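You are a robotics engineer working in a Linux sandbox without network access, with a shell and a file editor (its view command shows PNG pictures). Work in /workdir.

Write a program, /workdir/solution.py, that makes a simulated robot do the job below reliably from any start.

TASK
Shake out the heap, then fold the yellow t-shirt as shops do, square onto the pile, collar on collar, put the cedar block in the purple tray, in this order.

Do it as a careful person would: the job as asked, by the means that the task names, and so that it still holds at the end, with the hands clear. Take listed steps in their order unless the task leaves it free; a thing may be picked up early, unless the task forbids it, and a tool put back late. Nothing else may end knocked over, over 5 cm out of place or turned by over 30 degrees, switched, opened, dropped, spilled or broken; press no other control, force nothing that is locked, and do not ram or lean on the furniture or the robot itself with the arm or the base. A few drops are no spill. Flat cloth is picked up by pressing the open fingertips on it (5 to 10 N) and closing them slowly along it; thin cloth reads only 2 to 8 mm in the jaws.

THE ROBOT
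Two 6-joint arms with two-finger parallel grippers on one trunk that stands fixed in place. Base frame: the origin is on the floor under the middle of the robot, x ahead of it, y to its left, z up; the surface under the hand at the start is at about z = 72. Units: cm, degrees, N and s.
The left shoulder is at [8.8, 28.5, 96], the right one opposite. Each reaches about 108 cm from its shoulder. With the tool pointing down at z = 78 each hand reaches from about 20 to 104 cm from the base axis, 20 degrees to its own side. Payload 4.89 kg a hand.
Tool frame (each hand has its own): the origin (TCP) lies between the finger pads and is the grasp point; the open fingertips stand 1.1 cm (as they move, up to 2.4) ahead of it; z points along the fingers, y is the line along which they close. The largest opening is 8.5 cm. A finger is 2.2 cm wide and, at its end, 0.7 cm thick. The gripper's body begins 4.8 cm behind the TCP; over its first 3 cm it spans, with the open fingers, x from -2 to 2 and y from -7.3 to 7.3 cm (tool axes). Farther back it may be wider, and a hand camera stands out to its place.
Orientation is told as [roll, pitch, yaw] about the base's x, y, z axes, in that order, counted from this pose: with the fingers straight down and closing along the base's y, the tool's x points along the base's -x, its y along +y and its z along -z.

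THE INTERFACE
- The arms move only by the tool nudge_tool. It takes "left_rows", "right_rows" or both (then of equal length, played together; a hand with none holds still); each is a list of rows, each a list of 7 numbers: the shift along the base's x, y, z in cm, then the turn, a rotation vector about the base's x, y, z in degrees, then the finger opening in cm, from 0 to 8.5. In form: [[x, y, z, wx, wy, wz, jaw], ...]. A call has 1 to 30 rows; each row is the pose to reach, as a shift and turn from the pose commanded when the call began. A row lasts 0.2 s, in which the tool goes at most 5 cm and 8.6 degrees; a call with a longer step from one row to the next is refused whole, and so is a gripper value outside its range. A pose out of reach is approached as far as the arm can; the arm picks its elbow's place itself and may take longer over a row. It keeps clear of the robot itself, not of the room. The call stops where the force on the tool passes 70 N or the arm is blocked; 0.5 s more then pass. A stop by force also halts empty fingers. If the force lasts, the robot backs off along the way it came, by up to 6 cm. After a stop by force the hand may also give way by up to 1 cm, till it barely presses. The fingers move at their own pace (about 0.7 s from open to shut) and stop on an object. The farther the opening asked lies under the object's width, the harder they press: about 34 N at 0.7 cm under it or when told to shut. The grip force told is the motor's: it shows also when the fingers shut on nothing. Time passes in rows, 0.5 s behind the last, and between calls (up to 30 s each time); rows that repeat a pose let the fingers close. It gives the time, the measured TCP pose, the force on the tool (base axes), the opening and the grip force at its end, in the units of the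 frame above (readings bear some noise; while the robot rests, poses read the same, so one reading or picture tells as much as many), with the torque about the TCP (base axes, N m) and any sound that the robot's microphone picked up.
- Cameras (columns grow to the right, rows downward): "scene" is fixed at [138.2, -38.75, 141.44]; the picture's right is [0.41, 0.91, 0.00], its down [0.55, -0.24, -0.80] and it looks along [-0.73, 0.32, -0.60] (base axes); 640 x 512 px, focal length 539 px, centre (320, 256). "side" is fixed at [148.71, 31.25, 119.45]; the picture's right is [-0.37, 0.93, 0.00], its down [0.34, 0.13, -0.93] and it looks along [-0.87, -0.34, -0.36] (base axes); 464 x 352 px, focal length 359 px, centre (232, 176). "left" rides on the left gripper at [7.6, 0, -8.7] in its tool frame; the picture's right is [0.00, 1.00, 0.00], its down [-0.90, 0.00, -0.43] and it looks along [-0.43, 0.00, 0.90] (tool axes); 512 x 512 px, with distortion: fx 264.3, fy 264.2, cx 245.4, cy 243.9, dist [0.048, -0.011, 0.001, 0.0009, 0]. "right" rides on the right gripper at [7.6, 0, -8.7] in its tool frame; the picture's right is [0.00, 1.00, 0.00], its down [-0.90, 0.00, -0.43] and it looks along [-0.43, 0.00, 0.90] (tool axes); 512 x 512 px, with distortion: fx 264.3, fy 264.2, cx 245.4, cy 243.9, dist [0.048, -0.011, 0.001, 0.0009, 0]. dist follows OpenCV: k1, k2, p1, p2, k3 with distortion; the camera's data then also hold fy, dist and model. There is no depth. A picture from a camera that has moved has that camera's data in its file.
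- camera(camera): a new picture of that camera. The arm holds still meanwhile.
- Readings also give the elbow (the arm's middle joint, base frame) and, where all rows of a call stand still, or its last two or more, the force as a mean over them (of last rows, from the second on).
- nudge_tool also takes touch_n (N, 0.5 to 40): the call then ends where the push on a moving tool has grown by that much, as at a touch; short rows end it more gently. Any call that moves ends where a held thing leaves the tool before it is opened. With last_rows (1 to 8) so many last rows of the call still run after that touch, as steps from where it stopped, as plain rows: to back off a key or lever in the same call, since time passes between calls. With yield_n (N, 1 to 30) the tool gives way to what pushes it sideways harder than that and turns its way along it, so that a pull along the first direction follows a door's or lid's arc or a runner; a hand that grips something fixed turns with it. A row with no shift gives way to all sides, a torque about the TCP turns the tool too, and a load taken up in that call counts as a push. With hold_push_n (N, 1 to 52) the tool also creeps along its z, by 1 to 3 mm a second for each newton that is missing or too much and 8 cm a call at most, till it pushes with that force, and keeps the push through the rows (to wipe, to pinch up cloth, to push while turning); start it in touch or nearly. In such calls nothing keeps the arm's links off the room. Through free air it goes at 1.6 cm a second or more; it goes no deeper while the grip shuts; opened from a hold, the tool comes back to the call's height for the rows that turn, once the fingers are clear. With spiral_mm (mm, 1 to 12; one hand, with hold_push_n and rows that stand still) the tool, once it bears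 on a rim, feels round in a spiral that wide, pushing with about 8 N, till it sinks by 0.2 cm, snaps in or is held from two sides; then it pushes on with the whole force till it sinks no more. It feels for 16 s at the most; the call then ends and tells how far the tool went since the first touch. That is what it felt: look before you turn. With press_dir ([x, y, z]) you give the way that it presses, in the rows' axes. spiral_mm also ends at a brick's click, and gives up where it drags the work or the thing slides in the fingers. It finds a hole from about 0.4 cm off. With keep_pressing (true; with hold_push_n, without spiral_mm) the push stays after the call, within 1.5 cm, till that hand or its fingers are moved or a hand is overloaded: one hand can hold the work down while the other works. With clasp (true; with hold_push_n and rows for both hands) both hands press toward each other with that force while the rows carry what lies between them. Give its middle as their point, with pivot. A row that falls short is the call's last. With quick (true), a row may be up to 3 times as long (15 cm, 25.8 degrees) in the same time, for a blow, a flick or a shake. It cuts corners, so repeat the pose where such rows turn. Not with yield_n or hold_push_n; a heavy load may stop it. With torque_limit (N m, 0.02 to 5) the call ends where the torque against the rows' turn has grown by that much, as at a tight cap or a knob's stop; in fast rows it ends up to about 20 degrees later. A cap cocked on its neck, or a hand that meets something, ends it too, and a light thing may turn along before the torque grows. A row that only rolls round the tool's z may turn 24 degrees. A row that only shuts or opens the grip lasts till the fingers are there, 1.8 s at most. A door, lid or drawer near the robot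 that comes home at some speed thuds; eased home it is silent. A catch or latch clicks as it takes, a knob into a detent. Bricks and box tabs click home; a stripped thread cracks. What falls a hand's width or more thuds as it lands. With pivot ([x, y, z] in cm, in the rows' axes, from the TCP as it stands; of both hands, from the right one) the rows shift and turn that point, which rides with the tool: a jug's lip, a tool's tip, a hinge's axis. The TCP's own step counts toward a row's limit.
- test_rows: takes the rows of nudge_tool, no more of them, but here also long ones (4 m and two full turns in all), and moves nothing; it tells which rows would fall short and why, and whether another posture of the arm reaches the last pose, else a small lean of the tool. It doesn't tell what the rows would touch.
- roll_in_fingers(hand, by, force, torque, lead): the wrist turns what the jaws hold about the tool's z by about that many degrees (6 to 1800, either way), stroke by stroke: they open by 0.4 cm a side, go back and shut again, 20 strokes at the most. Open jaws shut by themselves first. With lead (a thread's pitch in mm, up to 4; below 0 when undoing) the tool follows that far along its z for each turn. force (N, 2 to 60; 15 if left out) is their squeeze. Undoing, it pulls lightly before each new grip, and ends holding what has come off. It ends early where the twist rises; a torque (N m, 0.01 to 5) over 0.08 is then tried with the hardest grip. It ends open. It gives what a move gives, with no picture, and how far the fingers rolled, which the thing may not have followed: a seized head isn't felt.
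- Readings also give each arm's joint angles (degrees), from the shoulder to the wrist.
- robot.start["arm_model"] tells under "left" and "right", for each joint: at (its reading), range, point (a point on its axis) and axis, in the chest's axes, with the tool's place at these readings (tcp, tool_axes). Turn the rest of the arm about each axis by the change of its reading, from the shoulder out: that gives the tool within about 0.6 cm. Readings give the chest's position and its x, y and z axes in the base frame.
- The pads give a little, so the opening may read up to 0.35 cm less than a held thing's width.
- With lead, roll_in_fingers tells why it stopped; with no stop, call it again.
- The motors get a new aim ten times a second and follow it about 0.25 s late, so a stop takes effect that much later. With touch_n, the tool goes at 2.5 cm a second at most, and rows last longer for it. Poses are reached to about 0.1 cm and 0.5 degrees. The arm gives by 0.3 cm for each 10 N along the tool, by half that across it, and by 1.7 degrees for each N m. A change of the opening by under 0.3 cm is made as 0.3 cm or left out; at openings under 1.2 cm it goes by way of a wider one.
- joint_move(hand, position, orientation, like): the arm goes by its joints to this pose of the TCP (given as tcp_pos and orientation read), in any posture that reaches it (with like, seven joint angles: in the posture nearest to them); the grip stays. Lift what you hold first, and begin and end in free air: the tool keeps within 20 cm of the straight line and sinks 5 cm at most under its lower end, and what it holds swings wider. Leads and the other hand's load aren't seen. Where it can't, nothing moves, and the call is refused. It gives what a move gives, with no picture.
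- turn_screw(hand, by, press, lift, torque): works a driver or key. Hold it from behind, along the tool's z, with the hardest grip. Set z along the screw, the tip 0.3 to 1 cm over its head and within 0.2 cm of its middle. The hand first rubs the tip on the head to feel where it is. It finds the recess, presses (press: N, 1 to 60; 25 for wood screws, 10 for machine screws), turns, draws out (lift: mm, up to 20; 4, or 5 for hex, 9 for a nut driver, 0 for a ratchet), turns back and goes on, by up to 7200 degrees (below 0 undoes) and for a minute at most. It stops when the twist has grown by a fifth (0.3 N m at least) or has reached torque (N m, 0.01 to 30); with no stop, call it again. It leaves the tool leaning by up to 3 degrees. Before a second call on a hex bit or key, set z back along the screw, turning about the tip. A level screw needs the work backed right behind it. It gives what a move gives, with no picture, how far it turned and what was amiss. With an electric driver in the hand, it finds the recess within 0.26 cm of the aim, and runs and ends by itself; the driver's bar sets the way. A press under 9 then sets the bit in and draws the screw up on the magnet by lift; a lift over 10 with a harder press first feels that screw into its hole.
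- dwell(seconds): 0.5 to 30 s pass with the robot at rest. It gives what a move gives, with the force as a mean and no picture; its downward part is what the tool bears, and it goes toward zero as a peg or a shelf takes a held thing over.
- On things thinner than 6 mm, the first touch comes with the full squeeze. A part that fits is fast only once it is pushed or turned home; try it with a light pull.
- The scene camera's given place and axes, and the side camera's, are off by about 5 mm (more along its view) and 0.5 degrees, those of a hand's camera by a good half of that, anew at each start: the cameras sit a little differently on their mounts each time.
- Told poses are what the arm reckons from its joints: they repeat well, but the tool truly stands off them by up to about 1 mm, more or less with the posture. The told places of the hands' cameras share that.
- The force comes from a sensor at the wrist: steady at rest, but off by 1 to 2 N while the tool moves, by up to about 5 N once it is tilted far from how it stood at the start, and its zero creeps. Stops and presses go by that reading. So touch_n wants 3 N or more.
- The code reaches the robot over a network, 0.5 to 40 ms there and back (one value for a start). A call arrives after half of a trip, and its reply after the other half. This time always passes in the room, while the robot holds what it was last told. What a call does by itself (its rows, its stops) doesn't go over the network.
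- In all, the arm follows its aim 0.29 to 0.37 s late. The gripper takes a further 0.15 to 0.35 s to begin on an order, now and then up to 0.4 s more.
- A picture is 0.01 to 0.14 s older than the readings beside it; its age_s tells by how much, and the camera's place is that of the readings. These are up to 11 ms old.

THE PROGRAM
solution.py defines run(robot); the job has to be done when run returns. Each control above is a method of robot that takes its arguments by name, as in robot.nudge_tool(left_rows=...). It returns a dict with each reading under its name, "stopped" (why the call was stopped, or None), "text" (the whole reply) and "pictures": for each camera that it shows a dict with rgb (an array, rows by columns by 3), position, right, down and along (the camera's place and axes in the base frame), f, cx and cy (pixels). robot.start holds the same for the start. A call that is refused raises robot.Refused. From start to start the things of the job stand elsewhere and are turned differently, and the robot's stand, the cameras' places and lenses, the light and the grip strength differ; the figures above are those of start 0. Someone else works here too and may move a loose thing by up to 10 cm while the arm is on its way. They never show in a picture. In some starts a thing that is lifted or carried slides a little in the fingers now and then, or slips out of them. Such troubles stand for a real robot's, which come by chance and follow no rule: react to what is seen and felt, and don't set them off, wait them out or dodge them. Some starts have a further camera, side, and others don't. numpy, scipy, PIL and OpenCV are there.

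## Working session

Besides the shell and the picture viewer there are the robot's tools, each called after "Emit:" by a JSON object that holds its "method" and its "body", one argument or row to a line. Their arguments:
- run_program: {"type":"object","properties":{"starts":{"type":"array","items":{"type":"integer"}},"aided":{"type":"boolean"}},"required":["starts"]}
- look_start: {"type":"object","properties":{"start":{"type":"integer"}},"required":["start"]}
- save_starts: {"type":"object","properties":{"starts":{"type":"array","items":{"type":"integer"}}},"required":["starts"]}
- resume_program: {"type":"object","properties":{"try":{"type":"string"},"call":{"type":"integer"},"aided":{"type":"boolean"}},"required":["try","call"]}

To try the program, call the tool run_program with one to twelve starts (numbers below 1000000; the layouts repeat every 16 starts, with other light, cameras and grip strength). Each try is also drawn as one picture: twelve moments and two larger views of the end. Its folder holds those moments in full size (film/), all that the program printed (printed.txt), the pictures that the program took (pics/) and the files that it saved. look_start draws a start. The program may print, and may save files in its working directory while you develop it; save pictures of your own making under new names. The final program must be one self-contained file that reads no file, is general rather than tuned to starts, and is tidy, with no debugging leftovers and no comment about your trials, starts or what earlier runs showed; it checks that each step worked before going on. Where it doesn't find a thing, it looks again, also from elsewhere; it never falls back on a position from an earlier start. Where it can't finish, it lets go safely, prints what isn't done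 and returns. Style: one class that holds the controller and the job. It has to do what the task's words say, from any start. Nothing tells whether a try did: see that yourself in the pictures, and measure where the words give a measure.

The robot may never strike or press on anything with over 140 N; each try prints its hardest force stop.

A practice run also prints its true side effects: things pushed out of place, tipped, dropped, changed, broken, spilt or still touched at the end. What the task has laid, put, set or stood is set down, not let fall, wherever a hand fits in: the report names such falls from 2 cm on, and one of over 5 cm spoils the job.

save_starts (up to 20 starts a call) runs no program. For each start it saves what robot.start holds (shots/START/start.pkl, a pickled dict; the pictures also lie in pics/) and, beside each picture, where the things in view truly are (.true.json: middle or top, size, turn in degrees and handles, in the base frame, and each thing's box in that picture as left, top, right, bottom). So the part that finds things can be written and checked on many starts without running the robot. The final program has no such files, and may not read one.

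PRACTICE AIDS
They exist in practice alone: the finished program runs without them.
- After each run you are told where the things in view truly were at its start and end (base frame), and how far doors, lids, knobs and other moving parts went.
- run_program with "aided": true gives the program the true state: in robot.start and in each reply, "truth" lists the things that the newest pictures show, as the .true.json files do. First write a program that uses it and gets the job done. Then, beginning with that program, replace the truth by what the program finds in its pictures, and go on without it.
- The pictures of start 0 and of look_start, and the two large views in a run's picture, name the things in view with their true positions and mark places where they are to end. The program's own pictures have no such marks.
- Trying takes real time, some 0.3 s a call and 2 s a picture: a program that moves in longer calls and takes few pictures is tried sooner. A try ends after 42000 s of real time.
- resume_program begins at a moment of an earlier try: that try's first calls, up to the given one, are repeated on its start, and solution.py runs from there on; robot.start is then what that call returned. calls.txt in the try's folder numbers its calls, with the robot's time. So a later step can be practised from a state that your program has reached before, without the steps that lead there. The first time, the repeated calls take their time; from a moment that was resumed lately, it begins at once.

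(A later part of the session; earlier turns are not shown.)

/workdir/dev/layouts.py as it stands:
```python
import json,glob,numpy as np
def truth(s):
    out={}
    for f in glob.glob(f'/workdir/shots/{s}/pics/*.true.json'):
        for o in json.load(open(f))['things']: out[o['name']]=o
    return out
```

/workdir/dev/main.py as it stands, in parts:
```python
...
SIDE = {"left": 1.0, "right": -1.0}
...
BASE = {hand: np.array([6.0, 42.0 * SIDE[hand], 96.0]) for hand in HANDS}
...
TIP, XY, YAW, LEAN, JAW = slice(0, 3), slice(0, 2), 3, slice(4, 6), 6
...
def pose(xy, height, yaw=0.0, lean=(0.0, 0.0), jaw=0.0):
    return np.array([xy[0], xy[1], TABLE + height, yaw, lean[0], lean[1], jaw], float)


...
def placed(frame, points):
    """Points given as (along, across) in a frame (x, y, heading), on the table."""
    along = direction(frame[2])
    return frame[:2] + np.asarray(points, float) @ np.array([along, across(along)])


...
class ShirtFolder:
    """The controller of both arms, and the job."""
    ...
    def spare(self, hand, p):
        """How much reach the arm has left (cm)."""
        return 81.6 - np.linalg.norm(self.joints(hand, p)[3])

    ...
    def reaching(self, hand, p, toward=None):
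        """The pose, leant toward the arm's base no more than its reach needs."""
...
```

View /workdir/dev/o.png

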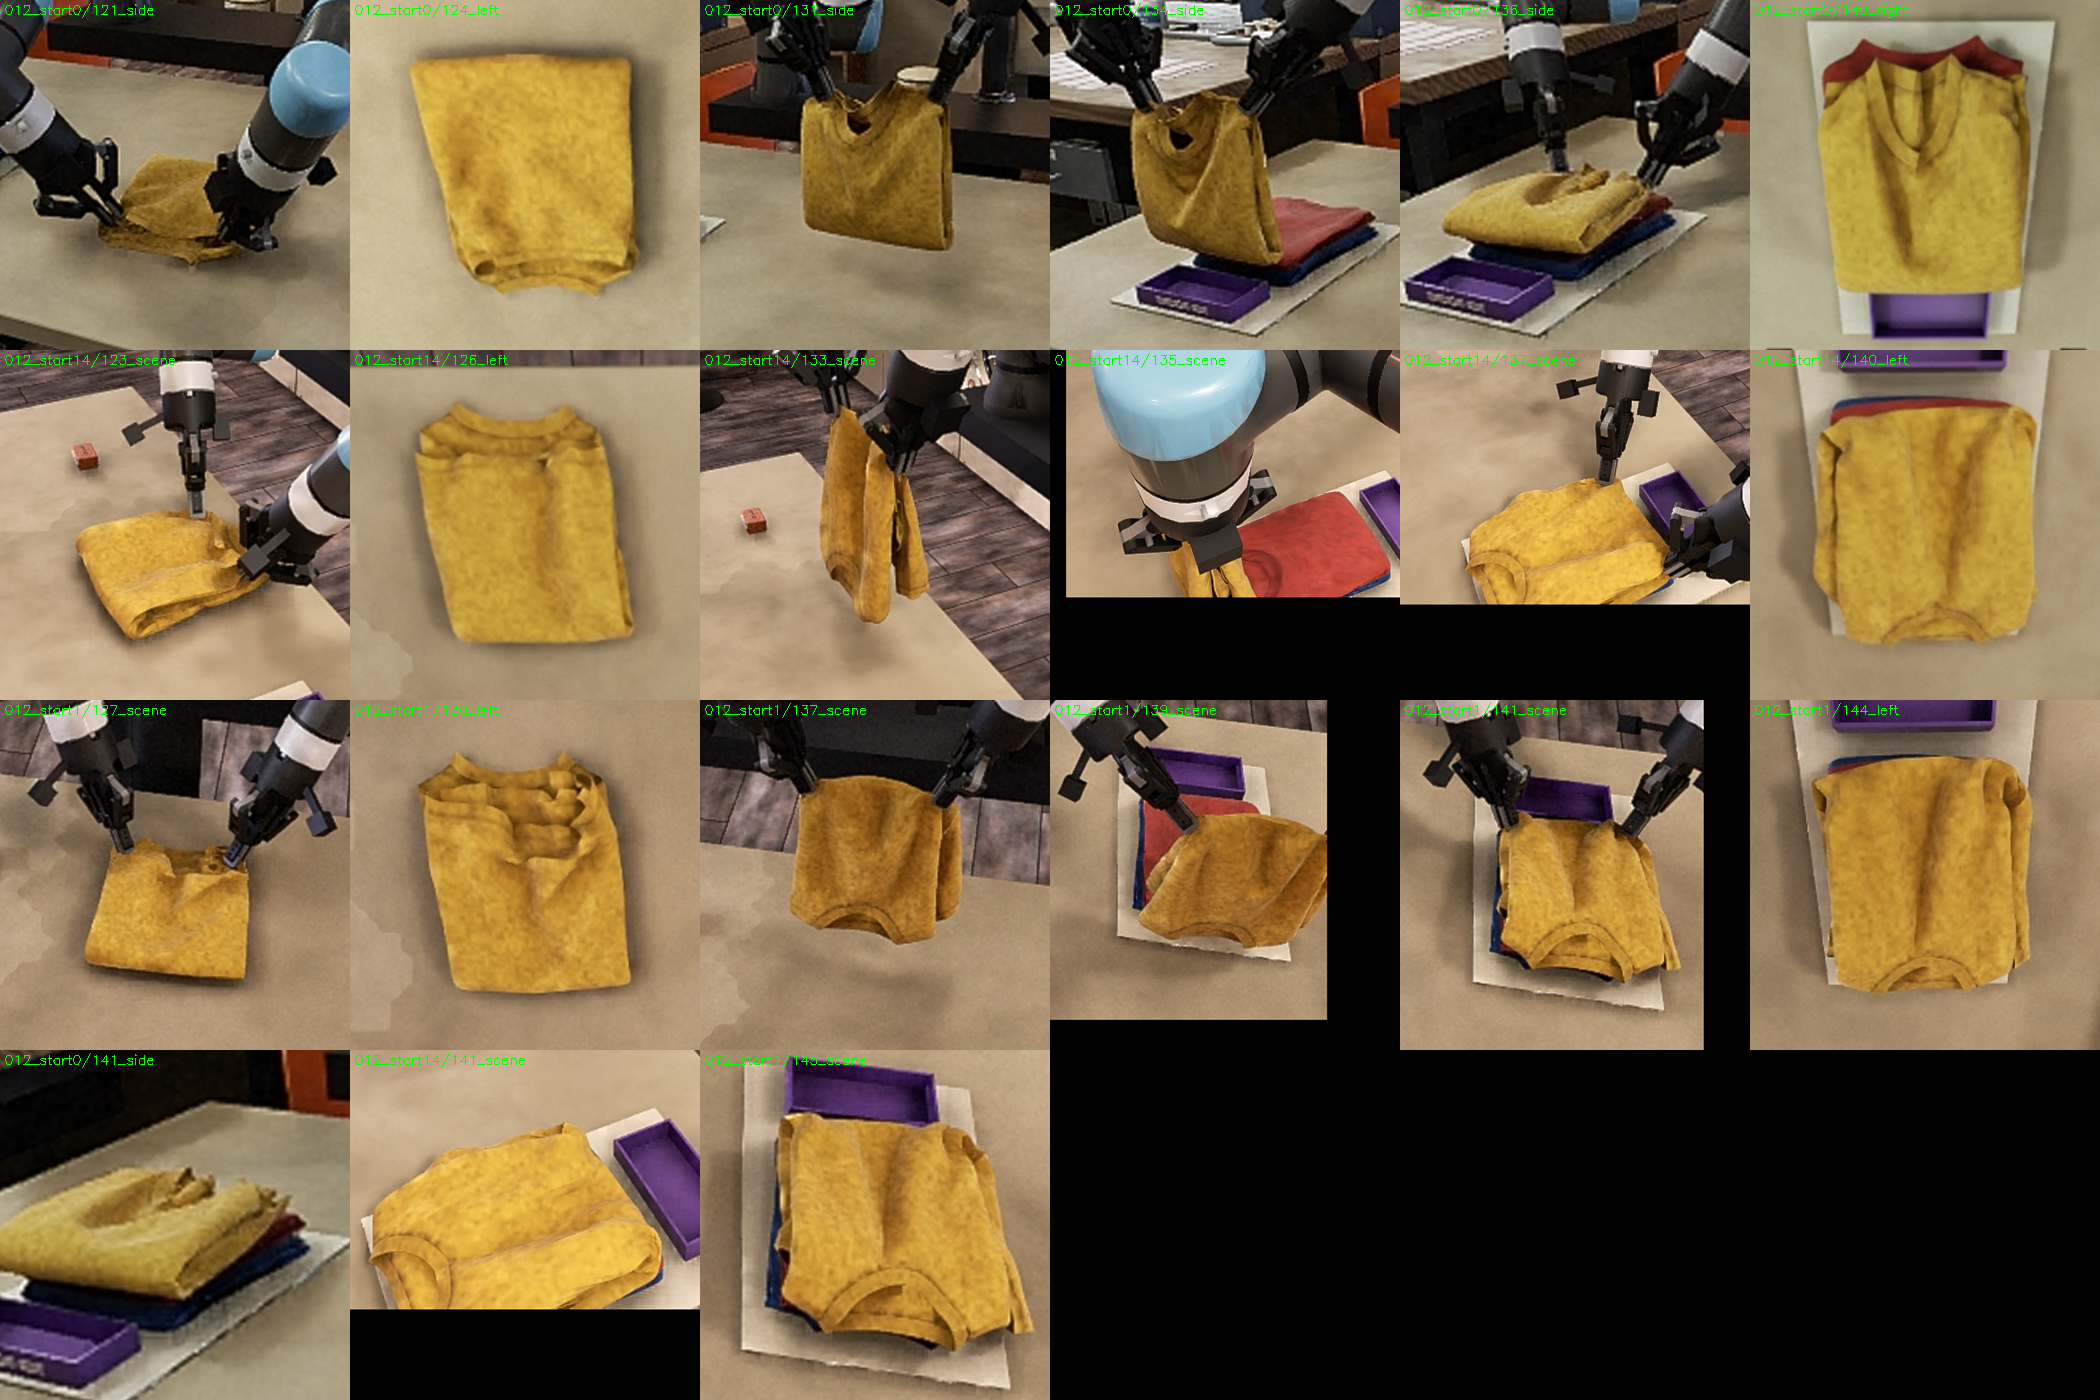

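```bash
cd /workdir; cat dev/crop.py dev/snaps.py dev/show.py; ls runs/012_start0 runs/012_start0/pics | head -120; cat runs/012_start0/log.txt | cut -c1-260 | tail -75
```

```text
import sys; sys.path.insert(0,'/workdir/dev')
from util import *
# crop.py cols size run_start:pic@x,y,z,halfcm ...   crops round a 3D point (default: the yellow blob)
cols,size=int(sys.argv[1]),int(sys.argv[2]); ims=[]
for a in sys.argv[3:]:
    name,_,at=a.partition('@'); f=glob.glob(name)[0] if '/' in name else glob.glob('runs/%s_start%s/pics/%03d_*.png'%(*name.split(':')[:2],int(name.split(':')[2])))[0]
    p=loadpic(f); im=p['rgb']; c=im.astype(float)+4
    if at:
        v=[float(x) for x in at.split(',')]; u=project(p,v[:3]); h=v[3]*p['f']/((np.array(v[:3])-p['position'])@p['along'])
    else:
        m=((c[...,2]/c[...,1]<.5)&(c[...,1]/c[...,0]>.62)&(c[...,0]>80)).astype(np.uint8); m=cv2.morphologyEx(m,cv2.MORPH_OPEN,np.ones((5,5)))
        n,l,st,ce=cv2.connectedComponentsWithStats(m); k=1+np.argmax(st[1:,4]); u=st[k,:2]+st[k,2:4]/2; h=max(st[k,2:4])*.75
    s=size/2/h; M=np.array([[s,0,size/2-s*u[0]],[0,s,size/2-s*u[1]]]); o=cv2.warpAffine(im,M,(size,size),flags=cv2.INTER_CUBIC)
    cv2.putText(o,f.split('runs/')[-1].replace('/pics','').replace('.png',''),(4,14),0,.45,(0,255,0),1); ims.append(o)
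save('/workdir/dev/o.png',montage(ims,cols))
import sys; sys.path.insert(0,'/workdir/dev')
from util import *
# snaps.py run first last starts...
run,a,b=sys.argv[1],int(sys.argv[2]),int(sys.argv[3]); rows=[]
for d in ([f'runs/{run}_start{s}' for s in sys.argv[4:]] or sorted(glob.glob(f'runs/{run}_start*'),key=lambda d:int(d.split('start')[1]))):
    fs=sorted(glob.glob(d+'/snap_*.png')); fs=fs[a:b] if b else fs[a:]
    ims=[cv2.imread(f)[:,:,::-1].copy() for f in fs]; n=(b-a)
    ims+=[np.zeros((240,240,3),np.uint8)]*(n-len(ims))
    cv2.putText(ims[0],d.split('start')[1],(2,232),0,.6,(0,255,0),2); rows.append(np.hstack(ims))
save('dev/o.png',np.vstack(rows))
import sys; sys.path.insert(0,'/workdir/dev')
from util import *
# show.py out cols size files...
fs=sys.argv[3:]
ims=[]
for f in fs:
    im=cv2.imread(f)[:,:,::-1].copy(); h=int(sys.argv[2]); im=cv2.resize(im,(im.shape[1]*h//im.shape[0],h),interpolation=cv2.INTER_AREA)
    cv2.putText(im,f.split('runs/')[-1].replace('/pics','').replace('.png',''),(4,14),0,.45,(0,255,0),1); ims.append(im)
save('/workdir/dev/o.png',montage(ims,int(sys.argv[1])))
runs/012_start0:
calls.txt
film
film.png
log.txt
pics
printed.txt
snap_01.png
snap_02.png
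snap_03.png
snap_04.png
snap_05.png
snap_06.png
snap_07.png
snap_08.png
snap_09.png
snap_10.png
snap_11.png
snap_12.png
snap_13.png
snap_14.png
snap_15.png
solution.py

runs/012_start0/pics:
000_left.json
000_left.png
000_right.json
000_right.png
000_scene.json
000_scene.png
000_side.json
000_side.png
002_left.json
002_left.png
003_right.json
003_right.png
005_left.json
005_left.png
006_right.json
006_right.png
009_right.json
009_right.png
011_left.json
011_left.png
022_left.json
022_left.png
023_right.json
023_right.png
032_side.json
032_side.png
037_left.json
037_left.png
038_right.json
038_right.png
048_side.json
048_side.png
054_left.json
054_left.png
055_right.json
055_right.png
064_side.json
064_side.png
070_left.json
070_left.png
071_right.json
071_right.png
073_left.json
073_left.png
074_right.json
074_right.png
076_left.json
076_left.png
077_right.json
077_right.png
084_side.json
084_side.png
087_left.json
087_left.png
088_right.json
088_right.png
091_left.json
091_left.png
092_right.json
092_right.png
094_left.json
094_left.png
095_right.json
095_right.png
102_side.json
102_side.png
106_left.json
106_left.png
107_right.json
107_right.png
109_left.json
109_left.png
110_right.json
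110_right.png
112_left.json
112_left.png
113_right.json
113_right.png
121_side.json
121_side.png
124_left.json
124_left.png
125_right.json
125_right.png
131_side.json
131_side.png
134_side.json
134_side.png
136_side.json
136_side.png
140_right.json
140_right.png
141_side.json
141_side.png
143_right.json
[  740  70.4]   taut | [ 43.2 11.2 118.9 -43.6 -0.3 -0. ] F [2.5, 0.2, -0.5] T [-3.0, -7.0] w 0.29 j -20 -20 | [ 72.8 11.3 119. 41.1 -13.4 -11.3] F [-2.6, 0.2, 0.5] T [-2.0, 7.0] w 0.32 j -12 12
[  891  80.2]   laid | [ 43.5 -19.4 73.2 -43.9 0.4 0. ] F [1.6, 0.3, 0.4] T [-1.0, -6.0] w 0.29 j 4 4 | [ 72.5 -19.4 73.2 41.3 -0.6 -0. ] F [-1.4, -0.2, 0.0] T [6.0, 9.0] w 0.32 j -34 33
[  914  83.0] places [62.0, -0.2] [58.0, 0.0] wanted [-1.0, -0.0]
[  919  86.1] snap 4 [57.9, -0.7] 1391
[  919  86.1] hems [(np.float32(0.86), array([ 57. , -21.4,  89.5])), (np.float32(3.51), array([  65.6,   12.4, -127.4])), (np.float32(3.6), array([ 51.7,  13.2, -57.2]))]
[  919  86.1] flat [57.0, -21.8, 87.7] 0.92 -0.54 -1.39 43.36
[  919  86.1] front [68.5, 68.5999984741211]
[  919  86.1] plans [-4.7, 1.0, 0.9, 1.0, 6.1]
[  931  91.0]   down | [ 71.2 -20.8 72.1 44.7 1.7 -1.6] F [0.0, -0.4, 3.2] T [8.0, 10.0] w 4.0 j 80 80 | [ 42.8 -20.6 72. -41.6 -2.1 -1.3] F [-0.7, -0.5, 5.7] T [18.0, -6.0] w 4.04 j 53 -53
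[  972  93.4]   pinched | [ 70.1 -19.6 72.1 44.7 1.5 -1.4] F [-0.3, -1.0, 6.4] T [1.0, 12.0] w 0.29 j 80 80 | [ 44.1 -19.3 72.1 -41.6 -2.1 -1.6] F [-1.5, -0.4, 7.5] T [12.0, 2.0] w 0.29 j 54 -54
[ 1057  98.4]   lifted | [ 73.2 12.3 119. 88.3 0.7 25.6] F [1.0, 0.5, -0.1] T [-10.0, 11.0] w 0.29 j 93 93 | [ 73.3 -12.8 118.9 88.3 -1. -22.6] F [-0.8, -0.3, -0.2] T [10.0, -14.0] w 0.24 j -83 83
[ 1085 100.3]   taut | [ 73.2 14.7 119. 88.1 0.6 25.7] F [0.5, -1.4, 0.9] T [-19.0, 6.0] w 0.29 j 90 90 | [ 73.3 -15.3 118.9 88.7 -0.9 -22.8] F [-1.0, 1.8, 0.1] T [24.0, -14.0] w 0.24 j -86 86
[ 1213 108.9]   laid | [ 42.5 14.5 73.2 41.5 -23.4 26.3] F [0.9, -0.6, 1.3] T [-13.0, 21.0] w 0.29 j 53 53 | [ 42.5 -14.9 73.2 127.6 -27.5 -21.5] F [-1.6, 1.7, 0.7] T [8.0, -16.0] w 0.24 j -114 114
[ 1236 111.0]     ! right hand out of reach, approached as far as the arm can: row 7 (row 7: the arm would meet the robot's body; short by 1.0 cm and 0.0 degrees)
[ 1236 111.0] places [62.0, -0.2] [58.0, 0.0] wanted [-1.0, -0.0]
[ 1247 117.5] snap 5 [61.1, -0.1] 1419
[ 1247 117.5] hems [(np.float32(2.19), array([ 56.8, -19.1,  74.7])), (np.float32(2.4), array([ 78.2,  -9.2, 160.9])), (np.float32(2.03), array([ 56.3,  18.4, -79.8])), (np.float32(0.85), array([40.4,  0.5,  0.2]))]
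[ 1247 117.5] flat [39.9, 0.5, -0.3] 0.88 -2.64 -5.55 43.19
[ 1247 117.5] front [3.9000000953674316, 2.0]
[ 1247 117.5] FLAT [39.9, 0.5, -0.3]
[ 1247 117.5] take 2.45 13.74
[ 1247 117.5] take 31.58 18.65
[ 1247 117.5] plans [2.6, 2.6]
[ 1268 122.6]   down | [42.3 16.3 72. -0.1 0.1 2. ] F [-0.6, 1.6, 4.9] T [-25.0, -3.0] w 4.04 j 16 16 | [71.8 21.1 72. -0.4 0. 2.9] F [-1.4, -2.1, 16.2] T [-28.0, 13.0] w 4.12 j 36 -36
[ 1316 125.0]   pinched | [42.3 14.6 72.1 -0. -0.2 2.1] F [2.2, 1.7, 9.4] T [-9.0, 11.0] w 0.29 j 19 19 | [71.8 19.6 72.1 -0.3 0.1 2.4] F [1.2, 2.2, 12.7] T [5.0, 8.0] w 0.32 j 35 -35
[ 1372 128.2]   folded | [ 42.3 4.5 73.2 -0.3 -0.4 -34.8] F [-0.3, 0.0, -0.4] T [4.0, -5.0] w 0.24 j 49 49 | [ 71.7 0.6 72.5 -0.6 -0.3 -35.2] F [-1.5, -0.6, 3.3] T [19.0, -12.0] w 0.32 j 15 -15
[ 1416 137.6] snap 6 [61.0, -3.6] 1113
[ 1416 137.6] side [39.5, 0.8, -0.5] [9.0, 9.0, 9.0, 9.0, 9.1, 9.3, 9.3, 9.3, 9.4, 9.4, 9.4, 9.4, 9.4, 9.4, 9.4, 9.2, 9.2, 9.0, 9.0, 8.7, 8.8, 8.8, 8.8, 8.8, 8.8]
[ 1416 137.6] take 2.51 12.76
[ 1416 137.6] take 32.53 21.5
[ 1416 137.6] plans [2.6, -0.1]
[ 1440 142.5]   down | [ 41.8 -14. 72.1 -0.5 -0.1 -1.7] F [-0.8, 0.7, 4.7] T [8.0, -1.0] w 4.0 j 46 46 | [ 72.1 -22.8 72. -0.8 0.1 -2.4] F [-6.6, -1.4, 20.7] T [-6.0, 11.0] w 4.12 j 5 -4
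[ 1456 143.5]   down | [ 41.8 -14. 72. -0.5 -0.1 -1.8] F [-0.8, 1.2, 6.8] T [12.0, -3.0] w 4.04 j 46 46 | [ 72.1 -22.8 72. -0.8 0.1 -2.5] F [-4.3, -0.6, 14.2] T [-5.0, 12.0] w 4.08 j 5 -4
[ 1498 146.0]   pinched | [ 42. -12.3 72.1 -0.6 -0.2 -1.6] F [-1.1, -0.4, 10.3] T [-3.0, 5.0] w 0.29 j 44 45 | [ 72.2 -21.2 72. -1. -0. -2.7] F [-0.6, -2.2, 9.0] T [16.0, -7.0] w 0.24 j 6 -6
[ 1575 149.6]   folded | [41.9 -4.2 73.2 -0.3 0.5 35. ] F [0.9, 0.8, 1.5] T [-1.0, 9.0] w 0.29 j 28 28 | [72.3 3.4 72.7 -1. 0.4 35.2] F [-0.3, -1.7, 9.1] T [-15.0, 11.0] w 0.24 j 40 -40
[ 1621 157.2] snap 7 [60.7, 0.5] 786
[ 1621 157.2] side [39.4, 0.3, 0.4] [9.1, 9.1, 9.1, 9.1, 9.1, 9.1, 9.2, 9.2, 9.2, 9.2, 9.2, 9.2, 9.2, 9.2, 9.2, 9.2, 9.2, 9.3, 9.3, 9.3, 9.5, 9.5, 9.5, 9.5, 9.1]
[ 1621 157.2] SIDES [39.4, 0.3, 0.4]
[ 1622 157.2] plans [2.3, -10.5]
[ 1648 163.3]   down | [ 40.2 7.9 72.2 -134.3 -2.6 2.5] F [-0.7, 0.7, 6.4] T [-16.0, -13.0] w 4.0 j -106 -106 | [ 40.8 -7.6 72. 135.1 -2.7 -2.6] F [-3.2, -1.3, 27.4] T [-5.0, 23.0] w 4.2 j -107 107
[ 1666 164.4]   down | [ 40.2 7.9 72.2 -134.3 -2.6 2.6] F [0.0, 0.5, 7.9] T [-15.0, -16.0] w 4.04 j -106 -106 | [ 40.8 -7.6 72.1 135.1 -2.9 -2.8] F [-1.3, 0.6, 12.5] T [16.0, -1.0] w 4.08 j -107 107
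[ 1714 166.8]   pinched | [ 41.4 6.7 72.3 -134.6 -2.6 2.6] F [0.3, 1.2, 9.4] T [-8.0, -6.0] w 0.32 j -106 -106 | [ 42. -6.5 72.2 135.2 -2.9 -2.6] F [-2.4, -1.5, 10.7] T [19.0, -16.0] w 0.4 j -106 107
[ 1807 171.4]   folded | [ 78. 8.1 74. -44.8 24.6 24.9] F [0.3, -0.5, 0.7] T [4.0, -1.0] w 0.32 j -44 -44 | [ 78.3 -6.3 73.2 45.4 25. -24.6] F [-0.5, -0.2, -0.1] T [10.0, 8.0] w 0.4 j -43 43
[ 1846 176.1] snap 8 [70.9, 0.7] 423
[ 1846 176.1] HEM
[ 1846 176.1] package [71.4, 0.8, 0.1] [22.8, 20.0] 0.07
[ 1846 176.1] short [0.0, 0.0] spots [6.4, 7.0] [7.1, -6.5]
[ 1846 176.1] margin 3.91
[ 1884 182.2]   down | [ 79.3 9.4 72.4 -44.8 4.5 4.5] F [-0.5, 0.1, 6.2] T [1.0, 12.0] w 4.44 j -32 -32 | [ 80.4 -7.1 72.2 -135.  4.6 -4.7] F [-4.2, -2.5, 18.7] T [20.0, 33.0] w 4.68 j 149 -149
[ 1973 184.6]   pinched | [ 77.9 8.1 72.6 -44.7 4.2 4.5] F [2.6, 1.3, 9.2] T [-11.0, 11.0] w 0.36 j -31 -31 | [ 79.2 -5.7 72.4 -135.  4. -4.3] F [0.9, -3.8, 14.8] T [13.0, 15.0] w 0.4 j 150 -150
[ 2057 187.4]   hung | [ 64.7 7.8 97.4 -89.7 0.3 24.6] F [0.5, 0.2, 0.8] T [1.0, 9.0] w 0.36 j -80 -80 | [ 65.7 -5.6 96.6 -90.1 0.2 -24.9] F [-1.2, -0.6, 0.1] T [12.0, -13.0] w 0.36 j 102 -102
[ 2121 190.8]   over | [ 79.8 -33.2 96.4 -87.8 -20.9 35. ] F [0.9, 2.0, 1.0] T [-14.0, 23.0] w 0.36 j -48 -48 | [ 80.6 -46.6 95.6 -88. 1.1 -24.6] F [-1.1, -0.3, 0.2] T [8.0, -12.0] w 0.36 j 64 -64
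[ 2207 194.9]   laid | [ 60.7 -34. 78.3 -132.8 -25.6 23.8] F [2.4, 2.4, 2.4] T [-16.0, 38.0] w 0.32 j -87 -87 | [ 60.6 -47.4 77.6 -43.1 -23.7 -25.7] F [-0.4, 0.1, 4.4] T [-1.0, -25.0] w 0.36 j 7 -7
[ 2236 197.0] CARRY True
[ 2241 201.5] snap 9 [69.2, -40.5] 393
[ 2241 201.5] on pile [-1.4, -0.2] -0.82 [21.7, 19.6] 0.08
[ 2245 203.9] snap 10 [69.2, -40.5] 393
[ 2245 203.9] found [84.2, -40.1] 90.0 14.75 7.0
[ 2248 207.2] snap 11 [69.2, -40.5] 393
[ 2248 207.2] found [82.2, 29.2] 71.57 4.98 3.56
[ 2254 213.2]   gripped | [ 82.1 29.2 72.4 -18.5 0.3 0.1] F [0.5, 0.6, 0.5] T [-7.0, 10.0] w 4.8 j -19 -19 | [ 50.2 -31.8 101.1 -0.2 0.1 -0. ] F [-0.3, -0.2, 0.1] T [5.0, -5.0] w 3.96 j -4 4
[ 2258 216.2]   carried | [62. 0.1 73.6 0.1 0.1 0.3] F [0.1, 0.1, 0.2] T [0.0, 0.0] w 4.8 j 26 26 | [ 50.2 -31.8 101.1 -0.2 0.1 -0. ] F [-0.4, -0.7, 0.1] T [11.0, -5.0] w 3.96 j -4 4
[ 2259 217.7]   set | [61.9 0.1 72.4 0.1 0.2 0.3] F [-0.4, -0.3, 1.6] T [9.0, -3.0] w 4.8 j 26 26 | [ 50.2 -31.8 101.1 -0.2 0.1 -0. ] F [-0.4, -0.4, 0.3] T [7.0, -6.0] w 3.96 j -4 4
[ 2265 223.6] snap 12 [69.2, -40.5] 393
[ 2265 223.6] found [84.2, -40.1] 90.0 14.75 7.0
[ 2269 226.9] snap 13 [69.2, -40.5] 393
[ 2269 226.9] found [62.1, 0.1] 90.0 4.75 3.25
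[ 2275 234.1]   gripped | [ 50. 32. 102. 0. -0.2 -0.2] F [0.2, 0.7, 0.6] T [-10.0, 1.0] w 4.04 j -4 -4 | [62.4 0.3 71.9 -0.4 0.2 0.1] F [-0.2, 0.1, -0.1] T [1.0, -3.0] w 4.8 j 26 -26
[ 2280 238.1]   carried | [ 50. 32. 102. 0. -0.2 -0.2] F [0.4, 0.3, 0.0] T [-3.0, 4.0] w 4.04 j -4 -4 | [ 84.2 -40.2 76.6 0.3 -0.1 -0. ] F [-0.4, 0.1, 0.0] T [-1.0, -4.0] w 4.8 j -9 8
[ 2284 240.8]   set | [ 50. 32. 102. 0. -0.2 -0.2] F [0.8, 0.2, 0.5] T [-2.0, 10.0] w 4.04 j -4 -4 | [ 84.2 -40.1 72.5 0.3 0. 0. ] F [0.2, -0.3, 0.8] T [4.0, 3.0] w 4.8 j -9 9
[ 2289 244.9] snap 14 [69.2, -40.5] 393
[ 2289 244.9] found [84.2, -40.1] 90.0 14.75 7.0
[ 2291 246.1] snap 15 [69.2, -40.5] 393
[ 2291 246.1] found [84.1, -40.2] 90.0 5.0 3.25
[ 2291 246.1] BLOCK
```

```bash
cd /workdir; python dev/layouts.py 2>&1 | tail -20; ls runs/009_start0/pics | grep png | tr '\n' ' '; sed -n 95,130p runs/012_start0/calls.txt | cut -c1-110; cat dev/e8.py | head -80
```

```text
079_side.png 080_right.png 085_side.png 088_side.png 089_scene.png 091_side.png 092_scene.png 094_side.png 095_scene.png 098_right.png 099_side.png 100_scene.png 95 164.4 s nudge_tool
96 166.8 s nudge_tool
97 171.4 s nudge_tool
98 171.5 s camera
99 173.5 s nudge_tool
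100 176.1 s nudge_tool
101 176.1 s camera
102 176.2 s camera
103 180.9 s nudge_tool
104 182.2 s nudge_tool
105 184.6 s nudge_tool
106 187.4 s nudge_tool
107 187.4 s camera
108 190.8 s nudge_tool
109 190.9 s camera
110 194.9 s nudge_tool
111 195.0 s camera
112 197.0 s nudge_tool
113 201.5 s nudge_tool
114 201.5 s camera
115 201.7 s camera
116 203.9 s nudge_tool
117 204.0 s camera
118 207.2 s nudge_tool
119 207.2 s camera
120 209.1 s nudge_tool
121 211.8 s nudge_tool
122 213.2 s nudge_tool
123 216.2 s nudge_tool
124 217.7 s nudge_tool
125 219.1 s nudge_tool
126 220.2 s nudge_tool
127 223.6 s nudge_tool
128 223.7 s camera
129 226.9 s nudge_tool
130 226.9 s camera
def edge(P,x,sg,half=1.0):
    q=P[np.abs(P[:,0]-x)<half,1]; return sg*np.percentile(sg*q,99.5)
def run(robot):
    b=Core(robot); D=attitude(); Y=np.array([0,1.]); X=np.array([1.,0])
    def look(hand,p=None,hh=1.0):
        b.move({hand:Pose(p or (57,SIDE[hand]*3,100),attitude(0,(12,0)),8.5),OTHER[hand]:Pose((55,-SIDE[hand]*20,95),D,4)})
        P=b.outline(b.picture(hand),hh); b.picture('side')
        log('x',P[:,0].min(),P[:,0].max(),'edges',np.array([[edge(P,x,1),edge(P,x,-1)] for x in np.linspace(P[:,0].min()+4,P[:,0].max()-2,6)]))
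        return P
    P=b.outline(b.picture('right'),1.0)
    x0,x1=P[:,0].min(),P[:,0].max()
    yc=(edge(P,x1-3,1)+edge(P,x1-3,-1))/2
    yaw={h:SIDE[h]*-90 for h in HANDS}; half=8.0
    b.move({h:Pose((x1,yc+SIDE[h]*12,84),attitude(yaw[h]),4.5) for h in HANDS})
    b.pinch({h:(np.array([x1-2.6,yc+SIDE[h]*half]),X,.5,yaw[h]) for h in HANDS},jaw=4.5)
    b.picture('side')
    def both(pts,step=3):
        ways={h:[b.reaching(h,np.array([x,y+SIDE[h]*half,z]),yaw[h],0,(l,0)) for x,y,z,l in pts] for h in HANDS}
        log('spare',np.array([b.spare('left',p) for p in ways['left']]),'clear',np.array([b.clearance(*q) for q in zip(ways['left'],ways['right'])]))
        b.move(ways,step=step)
    both([(x1-4,yc,79,0),(x1-12,yc,92,0),(x1-16,yc,101,0)]); b.show('up')
    b.picture('side'); b.picture('scene')
    both([(65,-20,101,-10),(73,-33,101,-10),(79,-40.3,101,-10)]); b.show('over')
    b.picture('side'); b.picture('scene')
    both([(79,-40.3,97,-10),(74,-40.3,92,-15),(66,-40.3,85,-20),(61,-40.3,80.5,-30),(58.3,-40.3,78,-35)],2); b.show('laid')
    b.picture('side'); b.picture('scene')
    b.release(HANDS,3)
    P=look('right',(62,-40,102),6.0); b.picture('scene')
```

```bash
cd /workdir; cat dev/layouts.py; python dev/crop.py 4 380 009:0:80 009:0:85 009:0:88 009:0:89 009:0:91 009:0:94 009:0:98 009:0:99
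```

```text
import json,glob,numpy as np
def truth(s):
    out={}
    for f in glob.glob(f'/workdir/shots/{s}/pics/*.true.json'):
        for o in json.load(open(f))['things']: out[o['name']]=o
    return out
```

View /workdir/dev/o.png

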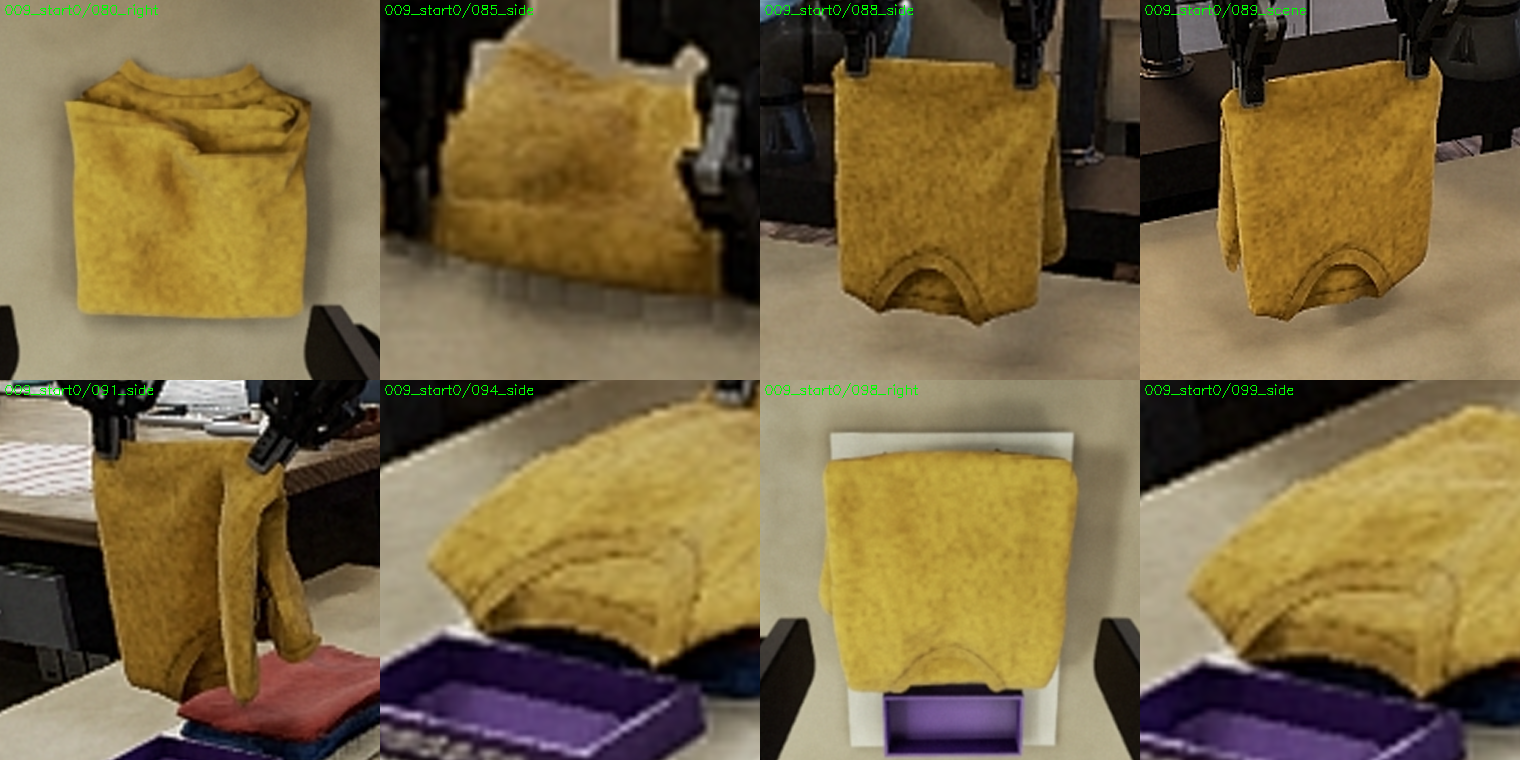

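```bash
cd /workdir/dev; cat t5.py; cat mock.py | head -60; python -c "
from layouts import *
for s in range(16):
    t=truth(s)
    print(s, {k:(np.round(v.get('middle',v.get('top')),0).tolist(), v.get('turn')) for k,v in t.items() if any(w in k for w in ('red','tray','block','yellow t'))})
print(json.dumps(truth(0))[:1500])
"
```

```text
from mock import *
for k in map(int,sys.argv[1:]):
    print(k); r,b=make(k); ShirtFolder.note=lambda s,*a:print('     ',*a) if a[0] in('plans','short','margin') else None
    L,S=b.free_spot((46, 52), (62, 0)), b.free_spot((38, 52), (58, 0)); wanted = AHEAD * np.sign(direction(b.pile[2])[0]); print(L,S)
    b.fetch(L); r.report('fetch'); b.look(L); r.report('look')
    b.shirt=poly((*L,100),[(-19,0),(0,-10),(19,0),(0,10)]); t=time.process_time()
    d=b.lay_out(b.far_ends(),None,[(0,L,w,False) for w in (AHEAD,-AHEAD)],36.); r.report(f'sleeves {d}'); b.look(L)
    b.shirt=poly((*(L-d*10),heading(d)),FLAT*(.6,1)); f,ends=b.hem()
    opt=lambda front:[(-2.0 * (flip != front), S, across(way), flip) for way in (AHEAD, -AHEAD) for flip in (False, True)]
    d=b.lay_out(ends,-direction(f[2]),opt(False),LENGTH); r.report(f'side {d}')
    for front in (False,True):
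        b.look(S); b.shirt=poly((*(S+d*21.4),heading(-d)),FLAT); f,ends=b.hem()
        e=b.lay_out(ends,-direction(f[2]),opt(front)+[(4.,L,wanted,front)],LENGTH); r.report(f'final {front} {e}')
    f=np.append(L+wanted*21.4,heading(-wanted)); b.look(L); b.shirt=poly(f,FLAT); r.report('look')
    A=resampled(FLAT,.3); A[:,1]=np.minimum(A[:,1],9.3); B=A.copy(); B[:,1]=np.maximum(B[:,1],-9.3); C=B.copy(); C[:,0]=np.maximum(C[:,0],20.4)
    q=[poly(f,A),poly(f,B),poly(f,C)]
    def see(spot,h): r.report('fold'); b.look(spot); b.shirt=q.pop(0)
    b.see_shirt=see
    f=b.fold_sides(f); b.fold_hem(f); b.carry_to_pile(); r.report('carry')
    print(time.process_time()-t)
import sys,time,pickle; sys.path.insert(0,'/workdir/dev')
from main import *
import main
np.set_printoptions(precision=1,suppress=True,linewidth=200)
class Mock:
    class Refused(Exception): pass
    def __init__(s,k):
        s.start=pickle.load(open(f'/workdir/shots/{k}/start.pkl','rb')); s.st=dict(s.start); s.st['stopped']=None; s.st['text']=''
        s.P={h:np.array(s.st[h+'_tcp_pos'],float) for h in HANDS}; s.R={h:Rotation.from_euler('xyz',s.st[h+'_orientation'],degrees=True) for h in HANDS}
        s.J={h:8.5 for h in HANDS}; s.worst=[99,99,0]; s.floor=72.2; s.check=True
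    def nudge_tool(s,quick=False,touch_n=None,**k):
        n=len(next(iter(k.values()))); assert n<=30
        if touch_n: n=min(n,2)
        P0=dict(s.P); R0=dict(s.R)
        for i in range(n):
            for h in HANDS:
                if h+'_rows' in k:
                    r=np.array(k[h+'_rows'][i]); p=P0[h]+r[:3]; R=Rotation.from_rotvec(r[3:6],degrees=True)*R0[h]; f=3 if quick else 1
                    assert np.linalg.norm(p-s.P[h])<=5*f and np.degrees((R*s.R[h].inv()).magnitude())<=8.6*f,('step',h,i,p-s.P[h])
                    s.P[h],s.R[h],s.J[h]=p,R,r[6]
                s.st[h+'_tcp_pos']=s.P[h].tolist(); s.st[h+'_orientation']=s.R[h].as_euler('xyz',degrees=True).tolist()
            s.b.state=s.st
            s.q={h:s.b.measured(h,shifted(getattr(s,'q',s.b.aim)[h],jaw=s.J[h])) for h in HANDS}
            if s.check:
                s.worst=[min(s.worst[0],s.b.gap(s.q)),min(s.worst[1],*[s.b.spare(h,s.q[h]) for h in HANDS]),max(s.worst[2],*[abs(s.b.twist(h,s.q[h])) for h in HANDS])]
        for h in HANDS:
            s.st[h+'_contact_force']=[0,0,max(0,33*(s.floor-s.q[h][2]))]; s.st[h+'_grip_width']=max(s.J[h],.4)
        s.st['clock']+=n*.2+.5; s.st['stopped']='touch' if touch_n else None
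        return dict(s.st)
    def report(s,tag):
        print(f'   {tag:12s} t{s.st["clock"]:5.1f} gap {s.worst[0]:5.1f} spare {s.worst[1]:5.1f} twist {s.worst[2]:4.0f}', '  <<<<' if s.worst[0]<0 or s.worst[1]<0 or s.worst[2]>173 else ''); s.worst=[99,99,0]
def poly(frame,pts):
    m=np.zeros(GRID.shape[:2],np.uint8); cv2.fillPoly(m,[np.round(cells(placed(np.array(frame,float),pts)).T[:,::-1]).astype(np.int32)],1); return m>0

for n in ('note','show','odd','snap','peek','doubt'): setattr(ShirtFolder,n,lambda s,*a:None)
def make(k):
    from util import loadpic,glob
    r=Mock(k); b=ShirtFolder(r); r.b=b
    fs=[f for f in sorted(glob.glob(f'/workdir/runs/010_start{k}/pics/*.png')) if '000_' not in f]; pics=[loadpic(f) for f in fs]
    q=[pics[0:2],pics[2:4],[pics[7]],[pics[6]]]
    b.pictures=lambda hands=HANDS:q.pop(0) if q else None
    b.survey(); b.measure_pile(); r.report('survey')
    return r,bAttributeError: 'NoneType' object has no attribute 'rint'

The above exception was the direct cause of the following exception:

Traceback (most recent call last):
  File "<string>", line 5, in <module>
    print(s, {k:(np.round(v.get('middle',v.get('top')),0).tolist(), v.get('turn')) for k,v in t.items() if any(w in k for w in ('red','tray','block','yellow t'))})
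                 ~~~~~~~~^^^^^^^^^^^^^^^^^^^^^^^^^^^^^^^^
TypeError: loop of ufunc does not support argument 0 of type NoneType which has no callable rint method
```

```bash
cd /workdir; for s in 0 14 1; do echo == $s; grep -E "SIDES|HEM|pile|chart" runs/012_start$s/log.txt | cut -c1-150; done; grep -E " 15[6-9]\.| 16[01]\." runs/012_start0/calls.txt; cat runs/012_start0/printed.txt | tail -20
```

```text
== 0
[    6   3.6] chart [68.3, -41.3, 0.0] [84.1, -40.4] [81.4, 28.9]
[   10   6.4] pile [67.2, -40.8, -177.8] [22.7, 18.7]
[ 1621 157.2] SIDES [39.4, 0.3, 0.4]
[ 1846 176.1] HEM
[ 2241 201.5] on pile [-1.4, -0.2] -0.82 [21.7, 19.6] 0.08
== 14
[    6   3.7] chart [78.8, 36.7, 0.0] [60.9, 35.8] [63.6, -34.0]
[   10   6.6] pile [77.5, 36.1, 1.8] [22.7, 19.0]
[ 1506 155.2] SIDES [93.0, -0.4, -178.1]
[ 1735 175.7] HEM
[ 2154 202.1] on pile [0.8, -0.7] 1.44 [22.0, 22.6] 0.15
== 1
[    7   3.7] chart [63.7, 52.0, 0.0] [45.8, 50.3] [48.6, -17.5]
[   10   6.5] pile [62.8, 50.9, 3.2] [22.9, 19.2]
[ 1591 156.9] SIDES [83.7, 11.4, -179.1]
[ 1795 175.7] HEM
[ 2205 202.2] on pile [0.4, 0.5] -1.06 [22.5, 21.7] 0.12
87 156.0 s nudge_tool
88 156.1 s camera
89 156.1 s camera
90 157.2 s nudge_tool
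91 157.2 s camera
92 157.3 s camera
```

```bash
cd /workdir/dev; python -c "
from layouts import *
t=truth(0)
for k,v in t.items(): print(k,v)
"; cd ..; for s in 0 14; do grep -n camera runs/012_start$s/calls.txt | awk '$2>150 && $2<180' | tr '\n' ';'; echo; done; grep -E "plans|down|pinched|folded|package|short|hung|over|laid" runs/012_start14/log.txt | tail -14 | cut -c1-250
```

```text
yellow t-shirt {'name': 'yellow t-shirt', 'centre': [60.6, 37.8, 75.2], 'corners': [[50.9, 29.5, 72.8], [59.5, 27.0, 72.2], [67.7, 47.7, 72.3], [62.2, 49.0, 72.4]], 'top_z': 83.1, 'own_corners': [[57.6, 45.2, 72.1], [60.7, 38.6, 72.1], [52.8, 30.0, 72.1], [66.1, 45.5, 72.1]], 'lies_open': 0.2, 'neck': [61.1, 29.1, 72.5], 'box': [162, 89, 302, 215]}
cedar block {'name': 'cedar block', 'centre': [82.2, 29.1, 73.1], 'size': [4.8, 3.2, 2.2], 'yaw': 70.0, 'tilt': 0, 'foot_top_z': [72.0, 74.2], 'box': [178, 263, 207, 287]}
purple tray {'name': 'purple tray', 'top': [84.3, -40.0, 72.6], 'size': [13.6, 6.0], 'yaw': 90.0}
folded red t-shirt {'name': 'folded red t-shirt', 'centre': [67.2, -40.5, 75.7], 'size': [18.9, 22.9, 2.1], 'yaw': 91.0, 'tilt': 0, 'foot_top_z': [74.7, 76.7]}
folded blue t-shirt {'name': 'folded blue t-shirt', 'centre': [67.7, -39.9, 73.6], 'size': [18.9, 22.9, 2.1], 'yaw': 89.0, 'tilt': 0, 'foot_top_z': [72.6, 74.7]}
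85:85 154.9 s camera;86:86 155.0 s camera;88:88 156.1 s camera;89:89 156.1 s camera;91:91 157.2 s camera;92:92 157.3 s camera;98:98 171.5 s camera;101:101 176.1 s camera;102:102 176.2 s camera;
87:87 151.5 s camera;88:88 151.5 s camera;90:90 152.5 s camera;91:91 152.6 s camera;93:93 153.8 s camera;94:94 153.8 s camera;96:96 155.2 s camera;97:97 155.3 s camera;102:102 168.5 s camera;105:105 175.7 s camera;106:106 175.8 s camera;
[ 1356 140.1]   down | [90.5 13.9 72. 0.8 -0.1 1.9] F [-0.8, 0.1, 4.6] T [-3.0, -1.0] w 4.0 j 10 10 | [60.6 15.5 72.2 1.1 -0. 2.4] F [-0.8, 0.4, 3.6] T [-11.0, -5.0] w 4.04 j 36 -36
[ 1401 142.6]   pinched | [90.4 12.3 72. 0.9 -0.4 1.6] F [0.8, 1.4, 6.8] T [-4.0, -6.0] w 0.33 j 11 11 | [60.4 13.8 72.2 1.3 -0.1 2.4] F [0.4, 2.1, 5.3] T [-13.0, -3.0] w 0.23 j 35 -35
[ 1462 145.9]   folded | [ 90.6 3.9 73.1 0.7 -13.1 -21.4] F [0.1, -0.2, -0.7] T [6.0, 3.0] w 0.29 j 23 23 | [ 60.8 2.3 73.3 1.1 1. -35.1] F [-2.5, -0.7, 1.3] T [-2.0, -28.0] w 0.23 j 17 -17
[ 1506 155.2] plans [-12.4, 2.3]
[ 1531 160.1]   down | [ 91.7 8.1 72.1 -23.2 0.6 3.3] F [-0.6, 0.5, 5.4] T [-7.0, 12.0] w 4.0 j -11 -11 | [91.7 -9.1 72.3 22. 1.1 -3.6] F [-0.8, -1.1, 4.5] T [17.0, 0.0] w 4.04 j -11 11
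[ 1589 162.9]   pinched | [ 90.9 6.6 72.2 -23.1 0.6 3.5] F [1.5, 0.1, 6.1] T [-7.0, 0.0] w 0.36 j -10 -10 | [91.2 -7.5 72.4 22.2 1.2 -3.2] F [0.6, -1.3, 7.1] T [2.0, -5.0] w 0.33 j -10 10
[ 1693 168.4]   folded | [ 54.5 5.3 73.9 -153.8 -15.5 31.4] F [-0.6, -0.7, 0.2] T [9.0, -7.0] w 0.33 j -136 -135 | [ 54.9 -8.6 74.1 161.4 -11.4 -33.2] F [-1.3, 0.0, 1.6] T [-11.0, -11.0] w 0.29 j -150 150
[ 1735 175.7] package [61.5, -1.3, 3.4] [23.1, 20.8] 0.1
[ 1735 175.7] short [0.0, 0.0] spots [8.6, 8.1] [7.9, -7.8]
[ 1774 182.0]   down | [ 71.2 9. 72.5 138. 4.1 4.8] F [-1.4, -0.4, 10.9] T [-8.0, 10.0] w 4.56 j 152 153 | [ 71.6 -10.2 72.6 48.4 4.8 -4.4] F [-0.9, -1.5, 8.9] T [24.0, 12.0] w 4.49 j -35 35
[ 1858 184.5]   pinched | [ 69.9 7.6 72.6 138.1 3.6 4.8] F [2.0, 0.5, 9.4] T [-2.0, -3.0] w 0.64 j 154 154 | [70.3 -8.8 72.7 48.3 4.5 -4. ] F [1.3, -3.2, 10.7] T [21.0, 12.0] w 0.44 j -34 34
[ 1931 187.2]   hung | [56.7 6.6 99.1 93. -1.3 24.7] F [-0.8, -0.3, -0.7] T [1.0, -10.0] w 0.29 j 106 107 | [ 56.9 -9.5 99.2 93.3 1.5 -24.7] F [-1.2, -1.0, -0.1] T [10.0, -12.0] w 0.4 j -84 84
[ 2018 191.2]   over | [90.3 44.8 97.9 91.6 -0.6 24.5] F [-0.6, -1.0, -0.3] T [13.0, -8.0] w 0.29 j 72 72 | [ 90.8 28.7 98.2 91.6 -50.1 -42.6] F [-4.7, 1.9, 0.7] T [-21.0, -13.0] w 0.4 j -55 55
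[ 2118 195.4]   laid | [ 68.7 44. 78.2 46.6 -25.5 23.8] F [0.4, -0.4, 0.0] T [1.0, -2.0] w 0.29 j 22 22 | [ 69.9 28. 78.4 136.6 -24.2 -25.4] F [0.4, 1.5, 2.6] T [-19.0, -6.0] w 0.4 j -97 97
```

```bash
cd /workdir/dev; python -c "
from layouts import *
from main import *
b=ShirtFolder.__new__(ShirtFolder)
for s in range(16):
    t=truth(s)
    r=t.get('folded red t-shirt'); k=t.get('cedar block',{}).get('centre'); y=t.get('yellow t-shirt',{}).get('centre')
    if not r: print(s,'none'); continue
    c=np.array(r['centre'][:2]); far='right' if c[1]>0 else 'left'; f=np.append(c,r['yaw']-90)
    out=[]
    for along,h in ((12.5,25),(9,6.3),(0,16),(-9,6.3)):
        xy=placed(f,(along,8*SIDE[far])); p=b.reaching(far,pose(xy,h)); out.append((round(np.linalg.norm(xy-BASE[far][:2])),round(np.linalg.norm(p[LEAN])),round(b.spare(far,p),1)))
    print(s,c,r['yaw'],k and k[:2],y and y[:2],out)
"
```

```text
0 [ 67.2 -40.5] 91.0 [82.2, 29.1] [60.6, 37.8] [(105, 38, np.float64(0.8)), (102, 25, np.float64(0.8)), (96, 13, np.float64(0.6)), (91, 0, np.float64(1.1))]
1 [63.1 50.9] -88.0 [48.8, -17.4] [75.8, -32.1] [(110, 58, np.float64(0.6)), (111, 68, np.float64(-1.9)), (116, 68, np.float64(-5.0)), (121, 68, np.float64(-11.2))]
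2 none
3 [54.7 60.6] -89.0 [37.6, -9.8] [64.2, -18.2] [(116, 68, np.float64(-5.0)), (117, 68, np.float64(-7.8)), (121, 68, np.float64(-10.0)), (125, 68, np.float64(-15.3))]
4 [57.9 46.2] -89.0 [45.3, -25.9] [71.4, -30.2] [(104, 35, np.float64(0.6)), (105, 34, np.float64(0.7)), (109, 52, np.float64(0.6)), (114, 68, np.float64(-4.4))]
5 [ 77.2 -35.5] 91.0 [88.9, 32.3] [68.9, 38.9] [(109, 52, np.float64(0.7)), (106, 37, np.float64(0.7)), (99, 20, np.float64(0.7)), (93, 4, np.float64(0.8))]
6 none
7 none
8 [ 77.2 -35.5] 91.0 [91.8, 36.6] [72.2, 37.8] [(109, 52, np.float64(0.7)), (106, 37, np.float64(0.7)), (99, 20, np.float64(0.7)), (93, 4, np.float64(0.8))]
9 [ 80.8 -40.5] 90.0 [95.6, 30.4] [71.4, 32.4] [(115, 68, np.float64(-3.6)), (112, 68, np.float64(-2.7)), (106, 37, np.float64(0.7)), (99, 18, np.float64(0.6))]
10 none
11 [78.  35.6] -89.0 [61.0, -32.3] [89.3, -43.7] [(104, 36, np.float64(0.7)), (106, 37, np.float64(0.6)), (112, 68, np.float64(-0.9)), (118, 68, np.float64(-8.4))]
12 none
13 none
14 [77.8 35.5] -89.0 [63.2, -34.1] [92.4, -41.1] [(104, 36, np.float64(0.7)), (106, 37, np.float64(0.7)), (112, 68, np.float64(-0.7)), (118, 68, np.float64(-8.2))]
15 none
```

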